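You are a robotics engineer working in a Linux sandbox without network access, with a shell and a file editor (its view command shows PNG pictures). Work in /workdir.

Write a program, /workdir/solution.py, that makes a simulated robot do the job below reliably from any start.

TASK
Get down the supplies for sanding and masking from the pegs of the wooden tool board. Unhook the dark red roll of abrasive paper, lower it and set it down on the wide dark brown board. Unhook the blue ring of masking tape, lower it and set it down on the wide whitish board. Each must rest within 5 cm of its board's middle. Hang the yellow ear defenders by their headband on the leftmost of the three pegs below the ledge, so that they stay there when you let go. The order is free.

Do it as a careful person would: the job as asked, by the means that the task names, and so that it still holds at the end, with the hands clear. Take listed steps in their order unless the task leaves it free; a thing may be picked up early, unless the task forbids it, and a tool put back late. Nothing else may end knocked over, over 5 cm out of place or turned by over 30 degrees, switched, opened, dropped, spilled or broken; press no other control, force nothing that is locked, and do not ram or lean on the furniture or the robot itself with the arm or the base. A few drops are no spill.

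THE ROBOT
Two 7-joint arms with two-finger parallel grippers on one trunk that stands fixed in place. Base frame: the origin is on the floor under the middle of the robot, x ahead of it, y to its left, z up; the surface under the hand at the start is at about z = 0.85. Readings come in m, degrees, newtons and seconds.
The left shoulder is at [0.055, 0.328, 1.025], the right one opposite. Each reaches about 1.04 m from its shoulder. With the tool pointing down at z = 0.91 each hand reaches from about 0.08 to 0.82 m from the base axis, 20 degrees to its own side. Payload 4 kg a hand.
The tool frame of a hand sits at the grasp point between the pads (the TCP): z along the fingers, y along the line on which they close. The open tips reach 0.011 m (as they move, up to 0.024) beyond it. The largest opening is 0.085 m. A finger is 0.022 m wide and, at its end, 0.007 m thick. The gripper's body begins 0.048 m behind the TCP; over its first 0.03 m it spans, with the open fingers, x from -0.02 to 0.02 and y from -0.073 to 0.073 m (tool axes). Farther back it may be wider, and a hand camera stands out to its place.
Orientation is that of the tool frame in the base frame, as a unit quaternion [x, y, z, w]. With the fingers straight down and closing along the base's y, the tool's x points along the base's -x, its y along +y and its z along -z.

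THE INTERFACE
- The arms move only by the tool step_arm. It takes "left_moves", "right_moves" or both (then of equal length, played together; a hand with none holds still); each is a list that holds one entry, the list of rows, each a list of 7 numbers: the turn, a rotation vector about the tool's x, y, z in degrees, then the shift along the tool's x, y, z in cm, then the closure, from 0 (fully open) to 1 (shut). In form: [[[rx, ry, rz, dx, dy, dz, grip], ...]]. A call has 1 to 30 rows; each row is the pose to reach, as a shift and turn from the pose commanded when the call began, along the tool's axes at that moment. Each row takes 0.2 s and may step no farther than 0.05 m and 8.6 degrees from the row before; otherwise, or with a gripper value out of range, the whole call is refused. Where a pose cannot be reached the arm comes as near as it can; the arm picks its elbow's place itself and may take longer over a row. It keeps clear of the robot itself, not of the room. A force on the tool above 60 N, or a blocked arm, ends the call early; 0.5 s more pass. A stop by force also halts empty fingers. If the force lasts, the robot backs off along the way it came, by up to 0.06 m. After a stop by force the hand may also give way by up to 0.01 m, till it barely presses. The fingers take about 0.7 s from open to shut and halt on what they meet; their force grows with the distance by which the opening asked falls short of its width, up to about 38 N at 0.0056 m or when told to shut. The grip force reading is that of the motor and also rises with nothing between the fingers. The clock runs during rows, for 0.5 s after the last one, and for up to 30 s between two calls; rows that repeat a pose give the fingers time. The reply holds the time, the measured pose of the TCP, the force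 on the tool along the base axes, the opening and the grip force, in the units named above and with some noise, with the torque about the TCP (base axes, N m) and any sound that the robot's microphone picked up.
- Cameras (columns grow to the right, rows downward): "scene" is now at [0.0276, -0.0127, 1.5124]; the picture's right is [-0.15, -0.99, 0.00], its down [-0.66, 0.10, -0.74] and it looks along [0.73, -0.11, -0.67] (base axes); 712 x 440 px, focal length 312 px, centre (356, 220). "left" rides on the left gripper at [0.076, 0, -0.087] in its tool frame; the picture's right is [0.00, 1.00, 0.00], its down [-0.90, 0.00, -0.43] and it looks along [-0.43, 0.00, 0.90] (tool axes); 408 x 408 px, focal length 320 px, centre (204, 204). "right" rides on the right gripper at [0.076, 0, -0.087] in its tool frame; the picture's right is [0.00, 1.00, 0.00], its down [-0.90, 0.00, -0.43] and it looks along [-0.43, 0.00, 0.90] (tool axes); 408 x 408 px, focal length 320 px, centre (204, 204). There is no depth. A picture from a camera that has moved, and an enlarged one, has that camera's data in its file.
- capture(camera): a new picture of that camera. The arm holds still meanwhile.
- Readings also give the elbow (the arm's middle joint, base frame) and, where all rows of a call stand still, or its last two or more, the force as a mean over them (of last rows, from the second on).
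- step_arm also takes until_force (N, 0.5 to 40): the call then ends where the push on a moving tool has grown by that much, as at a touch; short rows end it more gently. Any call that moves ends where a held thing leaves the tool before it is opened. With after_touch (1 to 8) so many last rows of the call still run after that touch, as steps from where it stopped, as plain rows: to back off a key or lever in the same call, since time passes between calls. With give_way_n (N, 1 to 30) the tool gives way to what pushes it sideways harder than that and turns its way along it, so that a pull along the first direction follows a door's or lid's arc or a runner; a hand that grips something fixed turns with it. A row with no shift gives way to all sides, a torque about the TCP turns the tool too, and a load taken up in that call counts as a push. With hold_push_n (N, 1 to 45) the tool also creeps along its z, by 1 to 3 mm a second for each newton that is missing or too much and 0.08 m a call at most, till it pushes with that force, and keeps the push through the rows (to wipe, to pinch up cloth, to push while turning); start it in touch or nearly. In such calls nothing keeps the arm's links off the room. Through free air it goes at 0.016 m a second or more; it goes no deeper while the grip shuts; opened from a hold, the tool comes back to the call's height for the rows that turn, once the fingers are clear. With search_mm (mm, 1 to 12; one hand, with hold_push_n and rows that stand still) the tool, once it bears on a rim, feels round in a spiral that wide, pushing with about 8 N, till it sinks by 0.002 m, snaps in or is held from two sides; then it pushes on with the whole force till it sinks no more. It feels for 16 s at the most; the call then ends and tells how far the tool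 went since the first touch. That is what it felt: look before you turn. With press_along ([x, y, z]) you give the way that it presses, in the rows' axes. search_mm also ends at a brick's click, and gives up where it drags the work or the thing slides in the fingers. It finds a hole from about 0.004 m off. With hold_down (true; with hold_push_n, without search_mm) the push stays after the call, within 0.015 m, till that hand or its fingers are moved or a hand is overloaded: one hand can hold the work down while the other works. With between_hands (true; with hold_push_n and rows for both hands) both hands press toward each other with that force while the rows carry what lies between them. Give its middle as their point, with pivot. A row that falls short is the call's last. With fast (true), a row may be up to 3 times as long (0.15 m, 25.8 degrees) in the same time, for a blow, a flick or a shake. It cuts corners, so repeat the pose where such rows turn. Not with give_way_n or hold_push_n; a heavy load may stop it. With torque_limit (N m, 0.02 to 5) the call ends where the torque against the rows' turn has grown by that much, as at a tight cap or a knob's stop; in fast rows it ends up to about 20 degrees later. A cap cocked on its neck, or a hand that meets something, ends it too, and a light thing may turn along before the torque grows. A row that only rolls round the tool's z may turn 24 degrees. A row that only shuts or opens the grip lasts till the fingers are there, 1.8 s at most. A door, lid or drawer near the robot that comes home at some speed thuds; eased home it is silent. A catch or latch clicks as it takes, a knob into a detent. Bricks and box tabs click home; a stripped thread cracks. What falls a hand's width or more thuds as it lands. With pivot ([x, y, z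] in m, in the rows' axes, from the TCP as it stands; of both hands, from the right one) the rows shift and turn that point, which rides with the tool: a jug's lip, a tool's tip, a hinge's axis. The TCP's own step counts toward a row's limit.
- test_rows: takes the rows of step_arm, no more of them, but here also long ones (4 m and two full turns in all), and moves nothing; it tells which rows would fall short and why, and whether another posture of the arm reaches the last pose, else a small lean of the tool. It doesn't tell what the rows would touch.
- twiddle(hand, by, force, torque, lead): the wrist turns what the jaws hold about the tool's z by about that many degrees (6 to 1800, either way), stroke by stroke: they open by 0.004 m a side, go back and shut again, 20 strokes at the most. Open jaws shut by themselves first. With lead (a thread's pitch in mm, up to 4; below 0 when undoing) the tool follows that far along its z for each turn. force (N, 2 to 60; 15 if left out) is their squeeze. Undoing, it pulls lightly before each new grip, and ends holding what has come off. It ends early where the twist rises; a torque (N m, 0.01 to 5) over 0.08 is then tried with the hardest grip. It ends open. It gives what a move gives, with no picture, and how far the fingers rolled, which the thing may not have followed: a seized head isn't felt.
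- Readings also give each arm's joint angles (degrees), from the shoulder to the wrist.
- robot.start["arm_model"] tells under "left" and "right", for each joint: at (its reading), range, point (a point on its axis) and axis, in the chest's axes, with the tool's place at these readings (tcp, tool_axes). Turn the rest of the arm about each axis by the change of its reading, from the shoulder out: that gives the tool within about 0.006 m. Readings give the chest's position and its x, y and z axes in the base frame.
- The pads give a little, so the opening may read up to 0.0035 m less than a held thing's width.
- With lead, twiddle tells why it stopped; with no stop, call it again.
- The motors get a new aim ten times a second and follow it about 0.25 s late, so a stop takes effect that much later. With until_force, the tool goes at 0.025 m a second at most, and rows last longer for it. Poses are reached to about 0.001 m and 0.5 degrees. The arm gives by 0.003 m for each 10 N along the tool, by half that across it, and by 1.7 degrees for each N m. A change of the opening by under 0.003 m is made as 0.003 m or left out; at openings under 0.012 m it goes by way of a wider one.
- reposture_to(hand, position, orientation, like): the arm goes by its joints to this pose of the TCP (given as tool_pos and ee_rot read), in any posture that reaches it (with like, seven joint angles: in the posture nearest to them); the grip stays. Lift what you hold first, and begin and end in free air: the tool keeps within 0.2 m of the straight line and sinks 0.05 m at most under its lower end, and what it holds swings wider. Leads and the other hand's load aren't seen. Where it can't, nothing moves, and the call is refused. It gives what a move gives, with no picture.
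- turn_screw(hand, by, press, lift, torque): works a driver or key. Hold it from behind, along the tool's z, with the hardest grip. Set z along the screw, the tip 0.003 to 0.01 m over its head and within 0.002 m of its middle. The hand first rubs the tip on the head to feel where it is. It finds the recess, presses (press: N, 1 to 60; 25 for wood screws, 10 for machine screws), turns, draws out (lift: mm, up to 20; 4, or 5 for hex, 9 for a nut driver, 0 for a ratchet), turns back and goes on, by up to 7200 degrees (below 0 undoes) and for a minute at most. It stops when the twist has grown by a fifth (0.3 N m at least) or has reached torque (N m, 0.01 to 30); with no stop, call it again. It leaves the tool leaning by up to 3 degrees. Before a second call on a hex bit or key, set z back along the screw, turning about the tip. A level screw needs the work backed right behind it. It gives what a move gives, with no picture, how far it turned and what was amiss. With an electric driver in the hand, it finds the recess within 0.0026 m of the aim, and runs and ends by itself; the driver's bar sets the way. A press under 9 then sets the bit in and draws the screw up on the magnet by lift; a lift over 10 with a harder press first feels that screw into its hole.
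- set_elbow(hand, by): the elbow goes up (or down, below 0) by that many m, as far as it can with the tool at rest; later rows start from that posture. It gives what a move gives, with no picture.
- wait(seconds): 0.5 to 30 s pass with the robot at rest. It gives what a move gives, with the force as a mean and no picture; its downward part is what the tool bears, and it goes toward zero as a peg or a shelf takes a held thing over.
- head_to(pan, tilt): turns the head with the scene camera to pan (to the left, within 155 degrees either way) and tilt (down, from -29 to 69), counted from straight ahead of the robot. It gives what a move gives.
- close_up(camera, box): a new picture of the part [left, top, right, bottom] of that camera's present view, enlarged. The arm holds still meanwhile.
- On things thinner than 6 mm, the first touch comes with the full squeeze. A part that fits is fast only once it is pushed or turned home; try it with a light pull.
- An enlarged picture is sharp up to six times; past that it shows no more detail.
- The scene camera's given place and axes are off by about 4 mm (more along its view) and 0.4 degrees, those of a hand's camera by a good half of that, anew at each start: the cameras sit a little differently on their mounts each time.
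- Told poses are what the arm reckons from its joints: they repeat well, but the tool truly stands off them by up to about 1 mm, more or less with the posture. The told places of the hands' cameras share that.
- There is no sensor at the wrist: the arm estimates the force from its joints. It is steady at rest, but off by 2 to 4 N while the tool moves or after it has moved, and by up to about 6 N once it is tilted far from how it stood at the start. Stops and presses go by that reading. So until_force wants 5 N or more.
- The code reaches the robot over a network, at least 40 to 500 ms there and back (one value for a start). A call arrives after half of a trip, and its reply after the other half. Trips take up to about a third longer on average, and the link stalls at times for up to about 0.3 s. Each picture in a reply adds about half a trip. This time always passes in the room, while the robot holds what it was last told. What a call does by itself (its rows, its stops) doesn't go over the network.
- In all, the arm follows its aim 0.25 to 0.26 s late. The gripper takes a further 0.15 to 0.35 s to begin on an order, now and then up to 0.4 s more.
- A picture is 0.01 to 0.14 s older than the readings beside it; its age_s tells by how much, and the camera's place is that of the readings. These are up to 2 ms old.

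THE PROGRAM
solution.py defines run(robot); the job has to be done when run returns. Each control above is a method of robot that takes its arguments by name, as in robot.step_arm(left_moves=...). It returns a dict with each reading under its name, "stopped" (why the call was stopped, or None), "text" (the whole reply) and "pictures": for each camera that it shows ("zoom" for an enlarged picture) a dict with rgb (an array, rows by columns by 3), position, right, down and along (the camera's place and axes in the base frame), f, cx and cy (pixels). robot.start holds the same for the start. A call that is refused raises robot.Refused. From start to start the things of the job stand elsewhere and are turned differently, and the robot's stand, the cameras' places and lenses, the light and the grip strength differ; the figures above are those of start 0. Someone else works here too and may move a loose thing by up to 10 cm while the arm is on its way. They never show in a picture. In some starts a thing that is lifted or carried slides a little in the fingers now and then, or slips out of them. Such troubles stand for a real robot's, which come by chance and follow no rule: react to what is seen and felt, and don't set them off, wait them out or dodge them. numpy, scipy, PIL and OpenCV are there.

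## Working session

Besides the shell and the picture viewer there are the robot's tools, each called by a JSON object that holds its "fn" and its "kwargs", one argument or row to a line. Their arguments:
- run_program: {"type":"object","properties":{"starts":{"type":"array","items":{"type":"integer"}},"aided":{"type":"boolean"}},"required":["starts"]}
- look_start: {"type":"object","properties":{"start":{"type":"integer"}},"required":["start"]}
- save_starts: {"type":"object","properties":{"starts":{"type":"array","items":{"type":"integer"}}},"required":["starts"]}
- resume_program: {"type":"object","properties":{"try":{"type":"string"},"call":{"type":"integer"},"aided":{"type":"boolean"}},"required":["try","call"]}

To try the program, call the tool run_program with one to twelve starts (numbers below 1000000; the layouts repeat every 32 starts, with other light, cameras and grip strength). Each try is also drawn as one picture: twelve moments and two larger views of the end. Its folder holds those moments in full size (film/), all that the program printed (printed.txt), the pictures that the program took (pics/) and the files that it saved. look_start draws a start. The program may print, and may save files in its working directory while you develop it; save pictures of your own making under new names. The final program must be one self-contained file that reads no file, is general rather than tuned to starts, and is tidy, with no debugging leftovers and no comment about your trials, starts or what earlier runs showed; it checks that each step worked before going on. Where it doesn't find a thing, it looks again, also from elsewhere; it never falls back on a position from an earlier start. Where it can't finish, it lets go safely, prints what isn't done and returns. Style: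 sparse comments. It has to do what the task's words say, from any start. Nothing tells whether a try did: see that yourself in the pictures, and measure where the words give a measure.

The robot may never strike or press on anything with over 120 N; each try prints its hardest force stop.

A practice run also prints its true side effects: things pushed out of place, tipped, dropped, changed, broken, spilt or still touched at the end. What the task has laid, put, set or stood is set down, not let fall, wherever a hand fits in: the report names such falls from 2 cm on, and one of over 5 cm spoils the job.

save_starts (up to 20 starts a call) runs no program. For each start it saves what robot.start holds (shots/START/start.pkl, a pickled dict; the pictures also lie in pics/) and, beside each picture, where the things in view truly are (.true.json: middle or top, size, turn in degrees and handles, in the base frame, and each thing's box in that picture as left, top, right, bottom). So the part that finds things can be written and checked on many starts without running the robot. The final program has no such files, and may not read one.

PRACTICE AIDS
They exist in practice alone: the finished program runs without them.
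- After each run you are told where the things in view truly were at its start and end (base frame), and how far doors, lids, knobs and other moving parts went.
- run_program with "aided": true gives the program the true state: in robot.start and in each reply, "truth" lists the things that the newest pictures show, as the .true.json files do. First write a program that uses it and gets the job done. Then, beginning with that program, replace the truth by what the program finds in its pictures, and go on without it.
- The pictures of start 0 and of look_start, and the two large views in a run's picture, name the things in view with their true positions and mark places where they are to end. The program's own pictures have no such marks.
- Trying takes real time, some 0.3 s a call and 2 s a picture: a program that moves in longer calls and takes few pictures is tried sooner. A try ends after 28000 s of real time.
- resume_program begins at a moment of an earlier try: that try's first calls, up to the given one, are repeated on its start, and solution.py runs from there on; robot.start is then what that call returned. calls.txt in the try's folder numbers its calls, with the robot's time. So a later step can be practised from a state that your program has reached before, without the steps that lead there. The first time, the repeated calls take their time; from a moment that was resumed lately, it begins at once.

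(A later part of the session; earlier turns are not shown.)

```bash
cd /workdir; cat dev/00_head.py dev/dbg.py dev/10_view.py dev/20_ring.py
```

```text
"""Take the tape and the abrasive roll off their pegs, lay them on their boards, hang up the ear defenders."""
from collections import namedtuple
from functools import cached_property, partial
from itertools import product

import cv2
import numpy as np
from scipy.optimize import least_squares, minimize
from scipy.spatial.transform import Rotation as Rot

X, Y, Z = np.eye(3)
BENCH = 0.85
HANDS = ('left', 'right')

Ring = namedtuple('Ring', 'name colour outer inner face width board')
Board = namedtuple('Board', 'name pale height')
Plan = namedtuple('Plan', 'hand pose grasp gap')
TAPE = Ring('masking tape', 'blue', 0.056, 0.038, 0.041, 0.025, Board('whitish board', True, 0.020))
ROLL = Ring('abrasive roll', 'red', 0.0495, 0.025, 0.025, 0.036, Board('dark brown board', False, 0.022))
BOARD_SIZE = np.array([0.24, 0.11])
PEG_RADIUS, PEG_SLOPE = 0.005, 5.0
LEDGE_EDGE = np.array([-0.03, 0, 0.11])  # its lower front edge, from a peg's tip


class Trouble(Exception):
    """A step did not work out."""


def unit(v):
    v = np.asarray(v, float)
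    return v / np.linalg.norm(v)


def frame(z, y):
    """Rotation matrix with the given z axis and a y axis as near to y as can be."""
    z = unit(z)
    y = unit(y - z * (z @ y))
    return np.column_stack([np.cross(y, z), y, z])


def turn(axis, degrees):
    return Rot.from_rotvec(unit(axis) * np.radians(degrees)).as_matrix()


def angle(a, b):
    return np.degrees(np.arccos(np.clip(unit(a) @ unit(b), -1, 1)))


def placed(pose, local):
    """A pose (origin, axes) that is given in the frame of another."""
    return pose[0] + pose[1] @ local[0], pose[1] @ local[1]


def inverse(pose):
    return -pose[0] @ pose[1], pose[1].T


def apart(a, b):
    """Difference of two poses in metres, with a turn counted at 5 cm from the origin."""
    return np.linalg.norm(a[0] - b[0]) + 0.05 * Rot.from_matrix(a[1].T @ b[1]).magnitude()


def circle(centre, axis, radius, n=48):
    R = frame(axis, np.eye(3)[np.argmin(np.abs(axis))])
    t = np.linspace(0, 2 * np.pi, n, endpoint=False)
    return centre + radius * (np.outer(np.cos(t), R[:, 0]) + np.outer(np.sin(t), R[:, 1]))


def climb(score, steps, rounds=1):
    """The offset from zero, searched in units of the given steps, with the highest score."""
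    steps, x = np.asarray(steps, float), np.zeros(len(steps))
    for size in 0.5 ** np.arange(rounds):
        simplex = x + size * np.vstack([np.zeros(len(x)), np.eye(len(x))])
        x = minimize(lambda v: -score(v * steps), x, method='Nelder-Mead',
                     options={'initial_simplex': simplex, 'xatol': 0.03, 'fatol': 1e9, 'maxfev': 70 * len(x)}).x
    return x * steps


import sys  #D
np.set_printoptions(precision=4, suppress=True, linewidth=250, legacy='1.25')  #D
def log(*a): print(*a)  #D
# ---------------------------------------------------------------- pictures

class View:
    """One picture with its camera, and the colour measures drawn from it."""

    def __init__(self, picture):
        self.origin = np.array(picture['position'], float)
        self.axes = np.array([picture[k] for k in ('right', 'down', 'along')], float)
        self.f = picture['f']
        self.centre = np.array([picture['cx'], picture['cy']]) - 0.5
        self.rgb = np.asarray(picture['rgb'])
        self.shape = self.rgb.shape[:2]
        r, g, b = np.log(cv2.GaussianBlur(self.rgb.astype(np.float32), (0, 0), 0.8) + 4).transpose(2, 0, 1)
        self.light, self.warmth, self.purple = g, r - b, r + b - 2 * g
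        self.hidden = np.zeros(self.shape, np.uint8)

    def off_wood(self, image):
        """A colour measure, counted from its usual value on the wood in this picture."""
        wood = (self.hidden == 0) & (self.warmth > 0.15) & (np.abs(self.purple) < 0.2) & (self.light > 4)
        return image - np.median(image[wood] if wood.sum() > 500 else image)

    @cached_property
    def tint(self):
        """Near 0 on wood, lit or shaded; well below 0 on black and on steel."""
        return self.off_wood(self.warmth + 0.28 * self.light)

    @cached_property
    def yellow(self):
        level = np.minimum((-0.22 - self.purple) / 0.08, (self.warmth + 0.28 * self.light - 1.85) / 0.1)
        level = np.minimum(level, (self.light - 3.9) / 0.2)
        return (np.clip(level, -1, 1) * (1 - self.hidden)).astype(np.float32)

    @cached_property
    def black(self):
        level = np.minimum((-0.19 - self.tint) / 0.1, (5.1 - self.light) / 0.2)
        return (np.clip(level, -1, 1) * (1 - self.hidden)).astype(np.float32)

    @cached_property
    def clutter(self):
        odd = (np.abs(self.tint) > 0.1) | (np.abs(self.off_wood(self.purple)) > 0.07)
        return (odd | (self.off_wood(self.light) < -0.6)).astype(np.float32)

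    def depth(self, points):
        return (points - self.origin) @ self.axes[2]

    def project(self, points):
        c = (points - self.origin) @ self.axes.T
        return c[..., :2] / np.maximum(c[..., 2:], 0.005) * self.f + self.centre

    def ray(self, pixel):
        return unit(np.append((np.asarray(pixel) - self.centre) / self.f, 1) @ self.axes)

    def at_height(self, pixel, z):
        ray = self.ray(pixel)
        return self.origin + ray * (z - self.origin[2]) / min(ray[2], -1e-3)

    def outline(self, points):
        return cv2.convexHull(np.clip(self.project(points), -2e4, 2e4).astype(np.float32))[:, 0]

    def paint(self, mask, points, value=1):
        cv2.fillConvexPoly(mask, np.round(self.outline(points) * 8).astype(np.int32), value, shift=3)
        return mask

    def sample(self, image, points):
        """Values of an image at these places, and whether each place is in plain sight."""
        uv = self.project(points).astype(np.float32)
        flat = uv.reshape(-1, 1, 2) if uv.ndim == 2 else uv
        values = cv2.remap(image, flat, None, cv2.INTER_LINEAR, borderMode=cv2.BORDER_REPLICATE)
        hidden = cv2.remap(self.hidden, flat, None, cv2.INTER_NEAREST, borderValue=1)
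        seen = (hidden.reshape(uv.shape[:-1]) == 0) & (self.depth(points) > 0.02)
        return values.reshape(uv.shape[:-1] + image.shape[2:]), seen

    def mask(self, colour):
        if colour == 'blue':
            m = (self.warmth < -0.35) & (self.light > 2.6)
        elif colour == 'red':
            m = (self.purple > 0.19) & (self.warmth > 0.5) & (self.warmth < 1.5) & (self.light > 2.6)
        else:
            m = self.yellow > 0
        m = cv2.medianBlur(m.astype(np.uint8), 3)
        return cv2.morphologyEx(m, cv2.MORPH_CLOSE, np.ones((3, 3))) & (1 - self.hidden)


def inside_by(polygon, pixels):
    """How far each pixel lies inside a convex polygon (below 0: outside)."""
    edge = np.roll(polygon, -1, 0) - polygon
    normal = edge[:, ::-1] * [-1, 1] / (np.linalg.norm(edge, axis=1, keepdims=True) + 1e-9)
    normal *= np.sign(((polygon.mean(0) - polygon) * normal).sum(1, keepdims=True))
    return (pixels @ normal.T - (polygon * normal).sum(1)).min(1)


def finger_blocks(opening):
    """Convex blocks, in the tool frame, that cover the fingers and their links."""
    tip, g = finger_tip(opening), opening / 2

    def slab(x, y0, y1, *zs):
        return np.array(list(product((-x, x), (y0, y1), zs)))

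    blocks = [slab(0.0125, g - 0.002, g + 0.009, tip + 0.001, tip - 0.04),
              np.vstack([slab(0.01, g, g + 0.014, tip - 0.006), slab(0.016, g - 0.002, g + 0.022, tip - 0.046)]),
              np.vstack([slab(0.021, g - 0.004, g + 0.016, tip - 0.04), slab(0.021, 0.003, 0.03, -0.07)]),
              np.vstack([slab(0.016, g, g + 0.04, tip - 0.04), slab(0.016, 0.01, 0.073, -0.07)])]
    return blocks + [b * [1, -1, 1] for b in blocks]


def finger_tip(opening):
    return 0.024 - 0.013 * (max(opening, 0) / 0.085) ** 2.5


# ---------------------------------------------------------------- rings

def ring_rims(ring, centre, axis, eye):
    """Points on the two outer rims, and on the coloured face's inner rim that is turned to the eye."""
    half = axis * ring.width / 2 * np.sign(axis @ (eye - centre) or 1)
    rim = circle(centre, axis, ring.outer)
    return np.vstack([rim + half, rim - half]), circle(centre + half, axis, ring.face)


def ring_mask(ring, centre, axis, view):
    body, hole = ring_rims(ring, centre, axis, view.origin)
    return view.paint(view.paint(np.zeros(view.shape, np.uint8), body), hole, 0)


def ring_match(ring, centre, axis, view, blob):
    """Overlap of a coloured blob with the part of the ring that should show."""
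    model = ring_mask(ring, centre, axis, view) & (1 - view.hidden)
    return (model & blob).sum() / max((model | blob).sum(), 1)


def blob_edge(view, blob):
    rim = cv2.morphologyEx(blob, cv2.MORPH_GRADIENT, cv2.getStructuringElement(cv2.MORPH_CROSS, (3, 3)))
    rim[cv2.dilate(view.hidden, np.ones((5, 5))) > 0] = 0
    pixels = np.argwhere(rim)[:, ::-1].astype(float)
    return pixels[np.linspace(0, len(pixels) - 1, min(len(pixels), 300)).astype(int)]


def fit_ring(ring, centre, axis, edges, stiffness=1.0):
    """Pose of the ring whose outline runs along the edge pixels of (view, pixels) pairs."""
    basis = frame(axis, np.eye(3)[np.argmin(np.abs(axis))])

    def pose(x):
        return centre + x[:3] * 0.01, unit(basis @ [x[3] * 0.2, x[4] * 0.2, 1])

    def misfit(x):
        out = [x * 0.3 * stiffness]
        for view, pixels in edges:
            body, hole = ring_rims(ring, *pose(x), view.origin)
            out.append(np.minimum(inside_by(view.outline(body), pixels), -inside_by(view.outline(hole), pixels)))
        return np.concatenate(out)

    x = np.ones(5) * 1e-3
    for loss, scale in (('soft_l1', 4), ('cauchy', 1)):
        x = least_squares(lambda d: misfit(x + d - 1), np.ones(5), loss=loss, f_scale=scale,
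                          diff_step=3e-3, max_nfev=25, xtol=1e-3).x + x - 1
    return pose(x)


def find_ring(ring, view, near=None, within=0.15, least=0.7):
    """Best (centre, axis, match) for the ring in a view, or None."""
    count, labels, stats, _ = cv2.connectedComponentsWithStats(view.mask(ring.colour))
    best = None
    for i in 1 + np.argsort(-stats[1:count, cv2.CC_STAT_AREA])[:6]:
        blob = (labels == i).astype(np.uint8)
        pixels = blob_edge(view, blob)
        if len(pixels) < 60:
            continue
        middle, radius = cv2.minEnclosingCircle(pixels.astype(np.float32))
        ray = view.ray(middle)
        centre = view.origin + ray * 1.05 * ring.outer * view.f / radius / (ray @ view.axes[2]) ** 1.5
        if near is not None and np.linalg.norm(np.cross(near - view.origin, ray)) > within:
            continue
        axes = [X, Z, Y, unit(X + Y), unit(X - Y), unit(X + Z), unit(X - Z), unit(Y + Z), unit(Y - Z)]
        guesses = sorted(((ring_match(ring, centre, a, view, blob), k) for k, a in enumerate(axes)), reverse=True)
        for first, k in guesses[:3]:
            if first < 0.35 or (best and best[2] > 0.88):
                break
            c, a = fit_ring(ring, centre, axes[k], [(view, pixels)])
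            match = ring_match(ring, c, a, view, blob)
            plausible = c[2] > BENCH - 0.04 and (near is None or np.linalg.norm(c - near) < within)
            if plausible and match > (best[2] if best else least):
                best = c, a, match
    return best


def follow_ring(ring, view, pose, stiffness=1.0):
    """The ring's pose, where it shows close to the given one; else None."""
    centre, axis = pose[0], pose[1][:, 2]
    _, labels = cv2.connectedComponents(view.mask(ring.colour))
    touched = np.unique(labels[ring_mask(ring, centre, axis, view) > 0])
    blob = np.isin(labels, touched[touched > 0]).astype(np.uint8)
    pixels = blob_edge(view, blob)
    if len(pixels) < 60:
        return None
    centre, axis = fit_ring(ring, centre, axis, [(view, pixels)], stiffness)
    log('follow', ring.name, centre, axis, round(ring_match(ring, centre, axis, view, blob), 2), 'from', pose[0], pose[1][:, 2])  #D
    return (centre, frame(axis, pose[1][:, 1])) if ring_match(ring, centre, axis, view, blob) > 0.72 else None


def ring_pose(centre, axis, like=None):
    """A ring's own frame: z along its axis, away from the hand; y toward the wall that is pinched."""
    if like is None:
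        like = frame(unit(X - 2 * Z), Y if abs(axis[1]) < 0.8 else X)
    return centre, frame(axis * np.sign(axis @ like[:, 2]), like[:, 1])


def settled(ring, pose):
    """A ring that seems to lie nearly flat does lie flat."""
    (x, y, z), axes = pose
    if angle(axes[:, 2], -Z) > 15:
        return pose
    return np.array([x, y, max(z, BENCH + ring.width / 2)]), frame(-Z, axes[:, 1])


def track_ring(ring, view, pose):
    seen = follow_ring(ring, view, pose)
    if seen is None or apart(seen, pose) > 0.02:
        found = find_ring(ring, view, pose[0], 0.2)
        seen = ring_pose(*found[:2], pose[1]) if found else seen
    return seen and settled(ring, seen)


def ring_grasp(ring, lean, roll):
    """Tool pose in the ring's frame for a pinch on its wall, and the width that the fingers meet."""
    sin, cos = abs(np.sin(np.radians(lean))), np.cos(np.radians(lean))
    sunk = min(ring.width - 0.005, 0.028) - 0.013 * sin
    inner = np.sqrt(ring.inner ** 2 - ((0.011 + sunk / 2 * sin) / cos) ** 2)
    axes = turn(Y, lean) @ turn(Z, roll)
    wall = np.array([0, ring.outer + inner, sunk - ring.width]) / 2
    return (wall + axes[:, 2] * (sunk / 2 / cos - 0.023), axes), ring.outer - inner


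def ring_flat(ring, top, way):
    return top + Z * ring.width / 2, frame(-Z, way)


def ring_on(ring, pose, place, tolerance):
    d = pose[0] - ring_flat(ring, *place)[0]
    return np.hypot(*d[:2]) < tolerance and abs(d[2]) < 0.025 and angle(pose[1][:, 2], -Z) < 20
```

```bash
cd /workdir; cat dev/30_ear.py dev/40_board.py
```

```text
# ---------------------------------------------------------------- ear defenders

# Their own frame: origin in the middle of the headband's arc, y toward its crown, z across the band.
BAND_RADIUS, BAND_HALF_WIDTH, CUP_DROP = 0.054, 0.016, 0.0835
DEFENDER_BALLS = np.array([[0.03, -CUP_DROP, 0, 0.052], [-0.03, -CUP_DROP, 0, 0.052], [0, 0.02, 0, 0.045]])


def band_point(degrees, radius=BAND_RADIUS):
    return radius * np.array([np.sin(np.radians(degrees)), np.cos(np.radians(degrees)), 0])


def defender_pieces():
    """Convex pieces as (points, label): 1 is black, 2 is yellow."""
    def section(degrees):
        half = BAND_HALF_WIDTH * min(1, (142 - abs(degrees)) / 55)
        return [band_point(degrees, BAND_RADIUS + r) + Z * z for r in (-0.0025, 0.0025) for z in (-half, half)]

    def cup(*slices):
        return np.vstack([circle(np.zeros(3), X, size, 16) * [1, 0.05, 0.041] + [x, -CUP_DROP, 0]
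                          for x, size in slices])

    steps = np.linspace(-112, 112, 13)
    pieces = [(np.array(section(a) + section(b)), 1) for a, b in zip(steps, steps[1:])]
    for side in ([1, 1, 1], [-1, 1, 1]):
        pieces.append((cup((0.0135, 0.9), (0.018, 0.97), (0.0275, 0.97)) * side, 1))
        pieces.append((cup((0.0275, 1), (0.035, 1), (0.051, 0.875), (0.059, 0.59)) * side, 2))
    return pieces


DEFENDERS = defender_pieces()


def lying(x, y, yaw):
    """Their pose when they lie on the bench, on both cups and the band's edge."""
    return np.array([x, y, BENCH + 0.026]), turn(Z, yaw) @ turn(X, -10.5)


def hanging(peg):
    """Their pose on the peg with this tip."""
    axes = turn(Y, PEG_SLOPE) @ frame(-X, Z)
    return peg - axes[:, 2] * 0.031 - axes[:, 1] * (BAND_RADIUS - 0.004 - PEG_RADIUS), axes


def nudged(pose, x):
    return pose[0] + x[:3], Rot.from_rotvec(x[3:]).as_matrix() @ pose[1]


def draw_defenders(view, origin, axes):
    image = np.zeros(view.shape, np.uint8)
    placed = [(origin + points @ axes.T, label) for points, label in DEFENDERS]
    for points, label in sorted(placed, key=lambda piece: -np.linalg.norm(piece[0].mean(0) - view.origin)):
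        if view.depth(points).min() > 0.01:
            view.paint(image, points, label)
    return image


def defenders_score(views, pose, near):
    """Area, in square centimetres, that has the colour this pose calls for, less the area that has not."""
    total = 0.0
    for view in views:
        image = draw_defenders(view, *pose)
        x, y, w, h = cv2.boundingRect(image)
        box = np.s_[y:y + h, x:x + w]
        agree = 2 * view.black[box][image[box] == 1].sum() + view.yellow[box][image[box] == 2].sum()
        total += agree * (100 * view.depth(near) / view.f) ** 2
    return total


def defenders_match(view, pose):
    """Share of their visible black parts, or of the yellow ones if less, that has the right colour."""
    image = draw_defenders(view, *pose) * (1 - view.hidden)
    black, yellow = image == 1, image == 2
    share = (view.black[black] > -0.5).sum() / max(black.sum(), 100)
    return min(share, (view.yellow[yellow] > -0.5).mean()) if yellow.sum() > 0.5 * black.sum() + 1 else share


def fit_lying(views, pose):
    origin, axes = pose
    start = np.array([*origin[:2], np.degrees(np.arctan2(-axes[0, 1], axes[1, 1]))])
    return lying(*start + climb(lambda d: defenders_score(views, lying(*start + d), origin), [0.008, 0.008, 6], 2))


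def fit_loose(views, pose):
    return nudged(pose, climb(lambda d: defenders_score(views, nudged(pose, d), pose[0]),
                              [0.008] * 3 + [0.15] * 3, 3))


def refit_defenders(views, pose):
    """Flat on the bench unless another pose is clearly the better one."""
    flat = fit_lying(views, pose)
    if min(defenders_match(v, flat) for v in views) > 0.8:
        return flat
    loose = fit_loose(views, pose)
    plain, free = (defenders_score(views, p, pose[0]) for p in (flat, loose))
    return loose if free > plain + 0.2 * abs(plain) else flat


def find_defenders(view, near=None):
    """Their pose on or just over the bench, or None."""
    count, labels, stats, middles = cv2.connectedComponentsWithStats(view.mask('yellow'))
    cups = []
    for i in 1 + np.argsort(-stats[1:count, cv2.CC_STAT_AREA])[:8]:
        p = view.at_height(middles[i], BENCH + 0.05)
        area = stats[i, cv2.CC_STAT_AREA] * (view.depth(p) / view.f) ** 2
        if 3e-4 < area < 0.012 and 0.1 < p[0] < 1.2 and (near is None or np.linalg.norm(p - near) < 0.3):
            cups.append(p)
    guesses = []
    for p, yaw, side in product(cups, range(0, 360, 15), (-0.043, 0.043)):
        pose = lying(*(p + turn(Z, yaw) @ [side, CUP_DROP, 0])[:2], yaw)
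        guesses.append((defenders_score([view], pose, p), pose, p))
    best = None
    for _, pose, p in sorted(guesses, key=lambda g: -g[0])[:5]:
        pose = fit_lying([view], pose)
        score = defenders_score([view], pose, p)
        if best is None or score > best[0]:
            best = score, pose
    if best is None:
        return None
    pose = refit_defenders([view], best[1])
    return pose if defenders_match(view, pose) > 0.55 and defenders_score([view], pose, pose[0]) > 20 else None


def track_defenders(view, pose):
    seen = refit_defenders([view], pose)
    log('track', seen[0], seen[1][:, 1], seen[1][:, 2], round(defenders_match(view, seen), 2))  #D
    return seen if defenders_match(view, seen) > 0.75 else find_defenders(view, pose[0])


def fit_held(view, tool, held):
    """Their pose in the tool frame after the band has slid or turned between the pads."""
    pad = Z * 0.012

    def pose(x):
        spin = Rot.from_rotvec(x[2:]).as_matrix()
        return pad + spin @ (held[0] - pad) + [x[0], 0, x[1]], spin @ held[1]

    steps = np.array([0.004, 0.004, 0.08, 0.08, 0.08])
    best = pose(climb(lambda x: defenders_score([view], placed(tool, pose(x)), tool[0]) - 0.1 * ((x / steps) ** 2).sum(),
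                      steps, 2))
    log('held', best[0], round(apart(best, held), 4), Rot.from_matrix(best[1] @ held[1].T).as_rotvec(degrees=True), round(defenders_match(view, placed(tool, best)), 2))  #D
    return best if defenders_match(view, placed(tool, best)) > 0.6 else held


def on_peg(view, peg):
    pose = fit_loose([view], hanging(peg))
    crown, wanted = (placed(p, (band_point(0), np.eye(3)))[0] for p in (pose, hanging(peg)))
    log('on_peg', crown - wanted, round(defenders_match(view, pose), 2), angle(pose[1][:, 1], Z))  #D
    return defenders_match(view, pose) > 0.55 and np.linalg.norm(crown - wanted) < 0.05


def band_grasp(degrees, lean):
    """Tool pose in their frame for a pinch on the band, beside its crown and with the camera on the crown's side."""
    radial = unit(band_point(degrees))
    axes = frame(-Z, radial * np.sign(degrees)) @ turn(Y, lean)
    return radial * 0.052 + Z * 0.003 - axes[:, 2] * 0.0115, axes


# ---------------------------------------------------------------- boards, pegs and free room

CELL = 0.004


def bench_grid(middle, half, z):
    xs, ys = (m + np.arange(-h, h, CELL) for m, h in zip(middle[:2], half))
    return np.stack(np.meshgrid(xs, ys, [z], indexing='ij'), -1)[:, :, 0]


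def board_evidence(board, view, grid):
    """Per cell: 1 where it looks like the board, -1 like the bench, 0 where nothing can be told."""
    if board.pale:
        measure = -(view.warmth + 0.15 * view.light) / 0.15
    else:
        measure = (view.purple - 0.03 * view.light) / 0.11
    other = view.mask('blue') | view.mask('red') | view.mask('yellow') | (view.tint < -0.3) | (view.light < 3.3)
    layers = np.dstack([cv2.GaussianBlur(measure, (0, 0), 1.2), cv2.dilate(other, np.ones((5, 5)))])
    values, seen = view.sample(layers.astype(np.float32), grid)
    seen &= values[..., 1] < 0.5
    level = values[..., 0]
    if seen.sum() < 200:
        return np.zeros(level.shape, np.float32)
    rough = np.percentile(level[seen], 30)
    level = level - np.median(level[seen & (level < rough + 0.5)])
    return (np.clip((level - 0.45) * 4, -1, 1) * (seen & (level < 2.2))).astype(np.float32)


def find_board(board, views, before=None):
    """The middle of the board's top and its long way, or None. With 'before' it follows a board seen earlier."""
    middle, half = (before[0], (0.27, 0.27)) if before else (np.array([0.55, 0]), (0.4, 0.9))
    grid = bench_grid(middle, half, BENCH + board.height)
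    evidence = sum(board_evidence(board, view, grid) for view in views)
    cells = bench_grid(np.zeros(2), (0.16, 0.16), 0)
    best = None
    for yaw in range(0, 180, 3):
        axes = turn(Z, yaw)
        beyond = (np.abs(cells @ axes[:, :2]) - BOARD_SIZE / 2).max(-1)
        kernel = np.where(beyond < 0, 1.0, -0.7 * (beyond < 0.02)) * CELL ** 2 / BOARD_SIZE.prod()
        score = cv2.filter2D(evidence, -1, kernel.astype(np.float32), borderType=cv2.BORDER_CONSTANT)
        if before:
            score = score - 0.4 * np.linalg.norm(grid - before[0], axis=-1) + 0.05 * abs(axes[:, 0] @ before[1])
        cell = np.unravel_index(np.argmax(score), score.shape)
        if best is None or score[cell] > best[0]:
            best = score[cell], grid[cell], axes[:, 0]
    log('board', board.name, best)  #D
    return best[1:] if best[0] > (0.25 if before else 0.6) else None


def off_board(point, place):
    """How far a point lies outside a board's outline."""
    d = point - place[0]
    return max(abs(d @ place[1]) - BOARD_SIZE[0] / 2, abs(d @ np.cross(Z, place[1])) - BOARD_SIZE[1] / 2)


def find_peg(views, near, slack):
    """The bare steel tip of a peg, and how clearly it shows in the worst of the views."""
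    steps = [np.arange(-s, s, 0.001) for s in slack]
    grid = near + np.stack(np.meshgrid(*steps, indexing='ij'), -1).reshape(len(steps[0]), -1, 3)
    spots = []
    for view in views:
        size = PEG_RADIUS * view.f / view.depth(near)
        spot = cv2.GaussianBlur(view.warmth, (0, 0), 2.5 * size) - cv2.GaussianBlur(view.warmth, (0, 0), 0.6 * size)
        values, seen = view.sample(spot, grid)
        spots.append(values * seen)
    cell = np.unravel_index(np.argmax(np.sum(spots, 0) + np.min(spots, 0)), grid.shape[:2])
    return grid[cell], min(s[cell] for s in spots)


def bare_bench(view, clutter):
    """Places on the bench, and how far each is from anything that stands on it."""
    grid = bench_grid(np.array([0.55, 0]), (0.45, 0.9), BENCH)
    values, seen = view.sample(clutter, grid)
    taken = cv2.medianBlur(((values > 0.5) | ~seen).astype(np.uint8), 5)
    return grid, cv2.distanceTransform(np.pad(1 - taken, 1), cv2.DIST_L2, 5)[1:-1, 1:-1] * CELL
```

```bash
cd /workdir; cat dev/50_arm.py dev/60_body.py
```

```text
# ---------------------------------------------------------------- arms

def rot_z(a):
    c, s, o, i = np.cos(a), np.sin(a), np.zeros_like(a), np.ones_like(a)
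    return np.moveaxis(np.array([[c, -s, o], [s, c, o], [o, o, i]]), (0, 1), (-2, -1))


def rot_y(a):
    c, s, o, i = np.cos(a), np.sin(a), np.zeros_like(a), np.ones_like(a)
    return np.moveaxis(np.array([[c, o, s], [o, i, o], [-s, o, c]]), (0, 1), (-2, -1))


def euler_zyz(R, flip):
    return (np.arctan2(flip * R[:, 1, 2], flip * R[:, 0, 2]), flip * np.arccos(np.clip(R[:, 2, 2], -1, 1)),
            np.arctan2(flip * R[:, 2, 1], -flip * R[:, 2, 0]))


class Arm:
    """Kinematics of one arm, worked out from the robot's own model of it."""

    def __init__(self, model, chest):
        points = np.array(model['point'] + [model['tcp']], float)
        axes = np.array(model['axis'], float)
        self.tool = np.array(model['tool_axes'], float).T
        for i, at in enumerate(model['at']):
            R = turn(axes[i], -at)
            points[i + 1:] = (points[i + 1:] - points[i]) @ R.T + points[i]
            axes[i + 1:] = axes[i + 1:] @ R.T
            self.tool = R @ self.tool
        self.points = points + chest
        self.sign = np.sign([axes[i, 1 if i % 2 else 2] for i in range(7)])
        self.low, self.high = np.array(model['range'], float).T
        self.shoulder = np.array([*self.points[0, :2], self.points[1, 2]])
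        self.upper, self.fore, self.hand = np.diff(self.points[[1, 3, 5, 7], 2])

    def forward(self, q):
        """Elbow, wrist, TCP and tool axes for each row of joint angles."""
        a = np.radians(np.atleast_2d(q)) * self.sign
        R, p, places = np.eye(3), self.points[0], []
        for i in range(7):
            R = R @ (rot_y if i % 2 else rot_z)(a[:, i])
            p = p + R @ (self.points[i + 1] - self.points[i])
            places.append(p)
        return places[2], places[4], places[6], R @ self.tool

    def postures(self, p, R):
        """Joint angles that reach a pose, for a sweep of elbow places."""
        line = p - self.hand * R[:, 2] - self.shoulder
        d = np.linalg.norm(line)
        if not 0.2 < d < self.upper + self.fore - 0.01:
            return np.zeros((0, 7))
        n = line / d
        up = unit(Z - n * n[2])
        swivel = np.radians(np.arange(-70, 71, 5.0))
        along = (d * d + self.upper ** 2 - self.fore ** 2) / (2 * d)
        out = np.outer(np.cos(swivel), up) + np.outer(np.sin(swivel), np.cross(n, up))
        elbow = n * along + out * np.sqrt(self.upper ** 2 - along ** 2)
        u, f = elbow / self.upper, (line - elbow) / self.fore
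        y = np.cross(u, f)
        y /= np.linalg.norm(y, axis=1, keepdims=True)
        upper = np.stack([np.cross(y, u), y, u], -1)
        bend = np.arccos(np.clip((u * f).sum(1), -1, 1))
        wrist = np.swapaxes(upper @ rot_y(bend), 1, 2) @ R @ self.tool.T
        q = np.degrees(np.concatenate([np.column_stack([*euler_zyz(upper, a), bend, *euler_zyz(wrist, b)])
                                       for a in (1, -1) for b in (1, -1)])) * self.sign
        return q[((q > self.low + 4) & (q < self.high - 4)).all(1)]

    def strain(self, q):
        """Low for an elbow-up posture far from the joints' ends and from a stretched arm."""
        room = np.minimum(q - self.low, self.high - q)
        return (((q / [110, 400, 55, 1e3, 90, 300, 200]) ** 2).sum(-1) + np.exp(-(room - 4) / 9).sum(-1) * 2
                + (np.maximum(60 - q[..., 3], 0) / 20) ** 2 + 0.4 * np.exp(-(q[..., 5] / 15) ** 2))

    def effort(self, p, R):
        q = self.postures(p, R)
        return self.strain(q).min() if len(q) else np.inf


# ---------------------------------------------------------------- moving

# Balls (x, y, z, radius) in the tool frame that cover fingers, gripper, camera and wrist.
HAND_BALLS = np.array([[0, 0.03, 0, 0.025], [0, -0.03, 0, 0.025], [0, 0.045, -0.055, 0.03], [0, -0.045, -0.055, 0.03],
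                       [0.076, 0, -0.09, 0.025], [0, 0, -0.11, 0.05], [0.04, 0, -0.16, 0.06], [0, 0, -0.22, 0.05]])


class Body:
    """The robot's controls, with paths that keep clear of the room."""

    def __init__(self, robot):
        self.robot = robot
        self.now = robot.start
        chest = np.array(robot.start['chest position'])
        self.arms = {h: Arm(robot.start['arm_model'][h], chest) for h in HANDS}
        self.closure = dict.fromkeys(HANDS, 0.0)
        self.load = dict.fromkeys(HANDS)
        self.peg = None

    def call(self, control, **args):
        reply = getattr(self.robot, control)(**args)
        if 'left_tool_pos' in reply:
            self.now = reply
        return reply

    def pose(self, hand):
        return np.array(self.now[hand + '_tool_pos']), Rot.from_quat(self.now[hand + '_ee_rot']).as_matrix()

    def joints(self, hand):
        return np.array(self.now[hand + '_joint angles'], float)

    def width(self, hand):
        return self.now[hand + '_gripper_width']

    def balls(self, hand, q, load=True):
        """Centres (postures, balls, 3) and radii of balls that cover the arm and what it holds."""
        arm = self.arms[hand]
        elbow, wrist, tcp, R = arm.forward(q)
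        t = np.linspace(0, 1, 5)[:, None]
        upper = arm.shoulder + (elbow - arm.shoulder)[:, None] * t[:-1]
        fore = elbow[:, None] + (wrist - elbow)[:, None] * t
        tool = HAND_BALLS if self.load[hand] is None or not load else np.vstack([HAND_BALLS, self.load[hand]])
        centres = np.concatenate([upper, fore, tcp[:, None] + tool[:, :3] @ np.swapaxes(R, 1, 2)], 1)
        return centres, np.concatenate([[0.07] * 5, [0.06] * 4, tool[:, 3]])

    def clearance(self, hand, q):
        """Least distance of each posture from the bench with its things, the tool board and the other arm."""
        centres, radii = self.balls(hand, q)
        x, y, z = np.moveaxis(centres, -1, 0)
        gaps = [np.maximum(z - BENCH - 0.07, 0.16 - x)]
        if self.peg is not None:
            ahead, left, up = np.moveaxis(centres - self.peg, -1, 0)
            gaps += [-0.03 - ahead,
                     np.maximum(-0.1 - ahead, z - BENCH - 0.2),
                     np.maximum(-0.42 - ahead, 0.33 - left),
                     np.max([-0.3 - ahead, 0.85 + left, z - BENCH - 0.25], 0)]
        other = HANDS[1 - HANDS.index(hand)]
        others, sizes = self.balls(other, self.joints(other))
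        gaps.append((np.linalg.norm(centres[:, :, None] - others[0], axis=-1) - sizes).min(-1))
        return (np.min(gaps, 0) - radii)[:, 1:].min(1)

    def passable(self, hand, a, b):
        """Whether the straight joint path is clear, or at least never tighter than at its ends."""
        gaps = self.clearance(hand, np.linspace(a, b, 25))
        ramp = np.minimum(np.linspace(gaps[0], gaps[0] + 0.08, 25), np.linspace(gaps[-1] + 0.08, gaps[-1], 25))
        return bool((gaps >= np.minimum(ramp, 0.025) - 0.01).all())

    def best_postures(self, hand, p, R, after):
        arm = self.arms[hand]
        q = arm.postures(p, R)
        if not len(q):
            return q
        cost = arm.strain(q) + np.abs(q - after).max(1) / 150 + 30 * np.maximum(0.02 - self.clearance(hand, q), 0)
        return q[np.argsort(cost)[:8]]

    def route(self, hand, goals):
        """Postures that lead by clear joint paths to one of the goals, with as few stops as can be."""
        arm, start = self.arms[hand], self.joints(hand)
        for goal in goals:
            if self.passable(hand, start, goal):
                return [goal]
        chance = np.random.default_rng(0)
        for goal in goals:
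            stops = start + (goal - start) * chance.random((800, 1))
            stops += chance.normal(size=(800, 7)) * chance.random((800, 1)) * [35, 25, 15, 35, 25, 35, 0]
            stops = stops[((stops > arm.low + 5) & (stops < arm.high - 5)).all(1)]
            stops = stops[self.clearance(hand, stops) > 0.025]
            length = np.linalg.norm(stops - start, axis=1) + np.linalg.norm(stops - goal, axis=1)
            outward, inward = [], []
            for q in stops[np.argsort(length + 10 * arm.strain(stops))[:200]]:
                first, second = self.passable(hand, start, q), self.passable(hand, q, goal)
                if first and second:
                    return [q, goal]
                outward += [q] * first
                inward += [q] * second
            for a, b in product(outward[:15], inward[:15]):
                if self.passable(hand, a, b):
                    return [a, b, goal]
        raise Trouble(f'the {hand} arm finds no clear way')

    def go(self, hand, p, R):
        """Travel through free air along a clear path of the joints."""
        route = self.route(hand, self.best_postures(hand, p, R, self.joints(hand))[::2])
        _, _, ps, Rs = self.arms[hand].forward(np.array(route))
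        ps[-1], Rs[-1] = p, R
        for stop in zip(ps, Rs, route):
            if self.load[hand] is not None or not self.reposture(hand, *stop):
                self.sweep(hand, *stop)

    def reposture(self, hand, p, R, q):
        try:
            reply = self.call('reposture_to', hand=hand, position=p.tolist(),
                              orientation=Rot.from_matrix(R).as_quat().tolist(), like=q.tolist())
        except self.robot.Refused:
            log('refused', sys.exc_info()[1])  #D
            return False
        log('go', hand, p, 'q', np.round(q), 'got', np.round(self.joints(hand)), 't', reply['t'], reply['stopped'])  #D
        if reply['stopped']:
            raise Trouble(f'the {hand} arm was stopped on its way')
        return True

    def sweep(self, hand, p, R, q):
        """Lead the tool, gently at both ends, along the curve that it draws when the joints go straight to q."""
        share = np.linspace(0, 1, 400)[:, None]
        _, _, ps, Rs = self.arms[hand].forward(np.linspace(self.joints(hand), q, 400))
        p0, R0 = self.pose(hand)
        ps += (1 - share) * (p0 - ps[0]) + share * (p - ps[-1])
        first, last = (Rot.from_matrix(a @ b.T).as_rotvec() for a, b in ((R0, Rs[0]), (R, Rs[-1])))
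        turns = Rot.from_rotvec((1 - share) * first + share * last) * Rot.from_matrix(Rs)
        steps = np.maximum(np.linalg.norm(np.diff(ps, axis=0), axis=1) / 0.022,
                           np.degrees((turns[1:] * turns[:-1].inv()).magnitude()) / 3.8)
        done = np.append(0, np.cumsum(steps))
        t = np.linspace(0, 1, int(done[-1]) + 3)[1:]
        picks = np.minimum(np.searchsorted(done, done[-1] * t * t * (3 - 2 * t)), 399)
        stopped = self.play(hand, list(zip(ps[picks], turns[picks].as_matrix())))
        log('sweep q', np.round(q), 'got', np.round(self.joints(hand)))  #D
        if stopped:
            raise Trouble(f'the {hand} arm was stopped on its way')

    def slide(self, hand, p, R=None, step=0.02, touch=None):
        """Move along a straight line. Tells whether a touch or stop ended it."""
        p0, R0 = self.pose(hand)
        spin = np.zeros(3) if R is None else Rot.from_matrix(R0.T @ R).as_rotvec()
        n = int(np.ceil(max(np.linalg.norm(p - p0) / step, np.degrees(np.linalg.norm(spin)) / 4, 2)))
        return self.play(hand, [(p0 + (p - p0) * s, R0 @ Rot.from_rotvec(spin * s).as_matrix())
                                for s in np.arange(1, n + 1) / n], touch)

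    def play(self, hand, path, touch=None):
        guard = {'until_force': touch} if touch else {}
        for i in range(0, len(path), 30):
            p0, R0 = self.pose(hand)
            rows = [[*Rot.from_matrix(R0.T @ R).as_rotvec(degrees=True).tolist(), *(100 * (p - p0) @ R0).tolist(),
                     self.closure[hand]] for p, R in path[i:i + 30]]
            reply = self.call('step_arm', **{hand + '_moves': [rows]}, **guard)
            log('play', hand, len(rows), path[i:i + 30][-1][0], 'at', self.pose(hand)[0], 'F', reply[hand + '_force'], 'w', self.width(hand), 't', reply['t'], (reply['stopped'] or '')[:110], {k: v for k, v in reply.items() if k not in self.robot.start and 'allow' not in k and k != 'truth'} or '')  #D
            self.check_load(hand, reply)
            if reply['stopped']:
                return True
            (p, R), (p1, R1) = path[i:i + 30][-1], self.pose(hand)
            if np.linalg.norm(p1 - p) > 0.02 or Rot.from_matrix(R1.T @ R).magnitude() > 0.12:
                raise Trouble(f'the {hand} arm falls short')
        return False

    def reach(self, hand, p, R):
        p0, R0 = self.pose(hand)
        if np.linalg.norm(p - p0) > 0.13 or Rot.from_matrix(R0.T @ R).magnitude() > 0.5:
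            self.go(hand, p, R)
        elif self.slide(hand, p, R):
            raise Trouble(f'the {hand} arm was stopped on its way')

    def feel(self, hand, p, R, force, slack):
        """Move slowly to p or to a touch, and tell how far short the tool ends. An early touch is tried again."""
        for _ in range(3):
            before = self.pose(hand)[0]
            stopped = self.slide(hand, p, R, step=0.004, touch=force)
            short = np.linalg.norm(self.pose(hand)[0] - p) if stopped else 0.0
            if short < slack or np.linalg.norm(self.pose(hand)[0] - before) < 0.005:
                break
        return short

    def grip(self, hand, opening):
        self.closure[hand] = float(np.clip(1 - opening / 0.085, 0, 1))
        reply = self.call('step_arm', **{hand + '_moves': [[[0] * 6 + [self.closure[hand]]] * 3]})
        log('grip', hand, opening, self.width(hand), reply[hand + '_finger_force'], reply[hand + '_force'], reply['stopped'])  #D
        return self.width(hand)

    def check_load(self, hand, reply):
        if self.load[hand] is not None and (self.width(hand) < 0.0015 or 'left the' in (reply['stopped'] or '')):
            self.load[hand] = None
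            raise Trouble('it slipped out of the fingers')

    def park(self, hand):
        p = self.arms[hand].shoulder * [0, 1.35, 0] + [0.27, 0, BENCH + 0.33]
        if np.linalg.norm(self.pose(hand)[0] - p) > 0.02:
            self.go(hand, p, frame(-Z, -Y))

    def look(self, camera, box=None):
        """A new view, with the robot's own parts marked as hiding what lies behind them."""
        if box is None:
            view = View(self.call('capture', camera=camera)['pictures'][camera])
        else:
            view = View(self.call('close_up', camera=camera, box=box)['pictures']['zoom'])
        view.camera = camera
        if camera in HANDS:
            p, R = self.pose(camera)
            parts = [p + block @ R.T for block in finger_blocks(self.width(camera))]
        else:
            parts = [part for hand in HANDS for part in self.arm_blocks(hand)]
        for part in parts:
            part = part[view.depth(part) > 0.005]
            if len(part) > 3:
                view.paint(view.hidden, part)
        return view

    def arm_blocks(self, hand):
        (centres,), radii = self.balls(hand, self.joints(hand), load=False)
        ball = np.array([unit(d) for d in product((-1, 0, 1), repeat=3) if any(d)])
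        points = centres[:, None] + ball * radii[:, None, None] * 1.15
        return [np.vstack([points[i], points[i + 1 if i < 8 else 14]]) for i in range(len(points))]

    def zoom(self, view, point, radius):
        """The scene camera's enlarged view of a place, or None where that is outside its picture."""
        middle, half = view.project(point), max(radius * view.f / view.depth(point), 37)
        size = np.array(view.shape[::-1])
        if (middle < 0).any() or (middle > size).any():
            return None
        box = np.clip([middle - half, middle + half], 0, size)
        return self.look('scene', np.round(box).astype(int).ravel().tolist())
```

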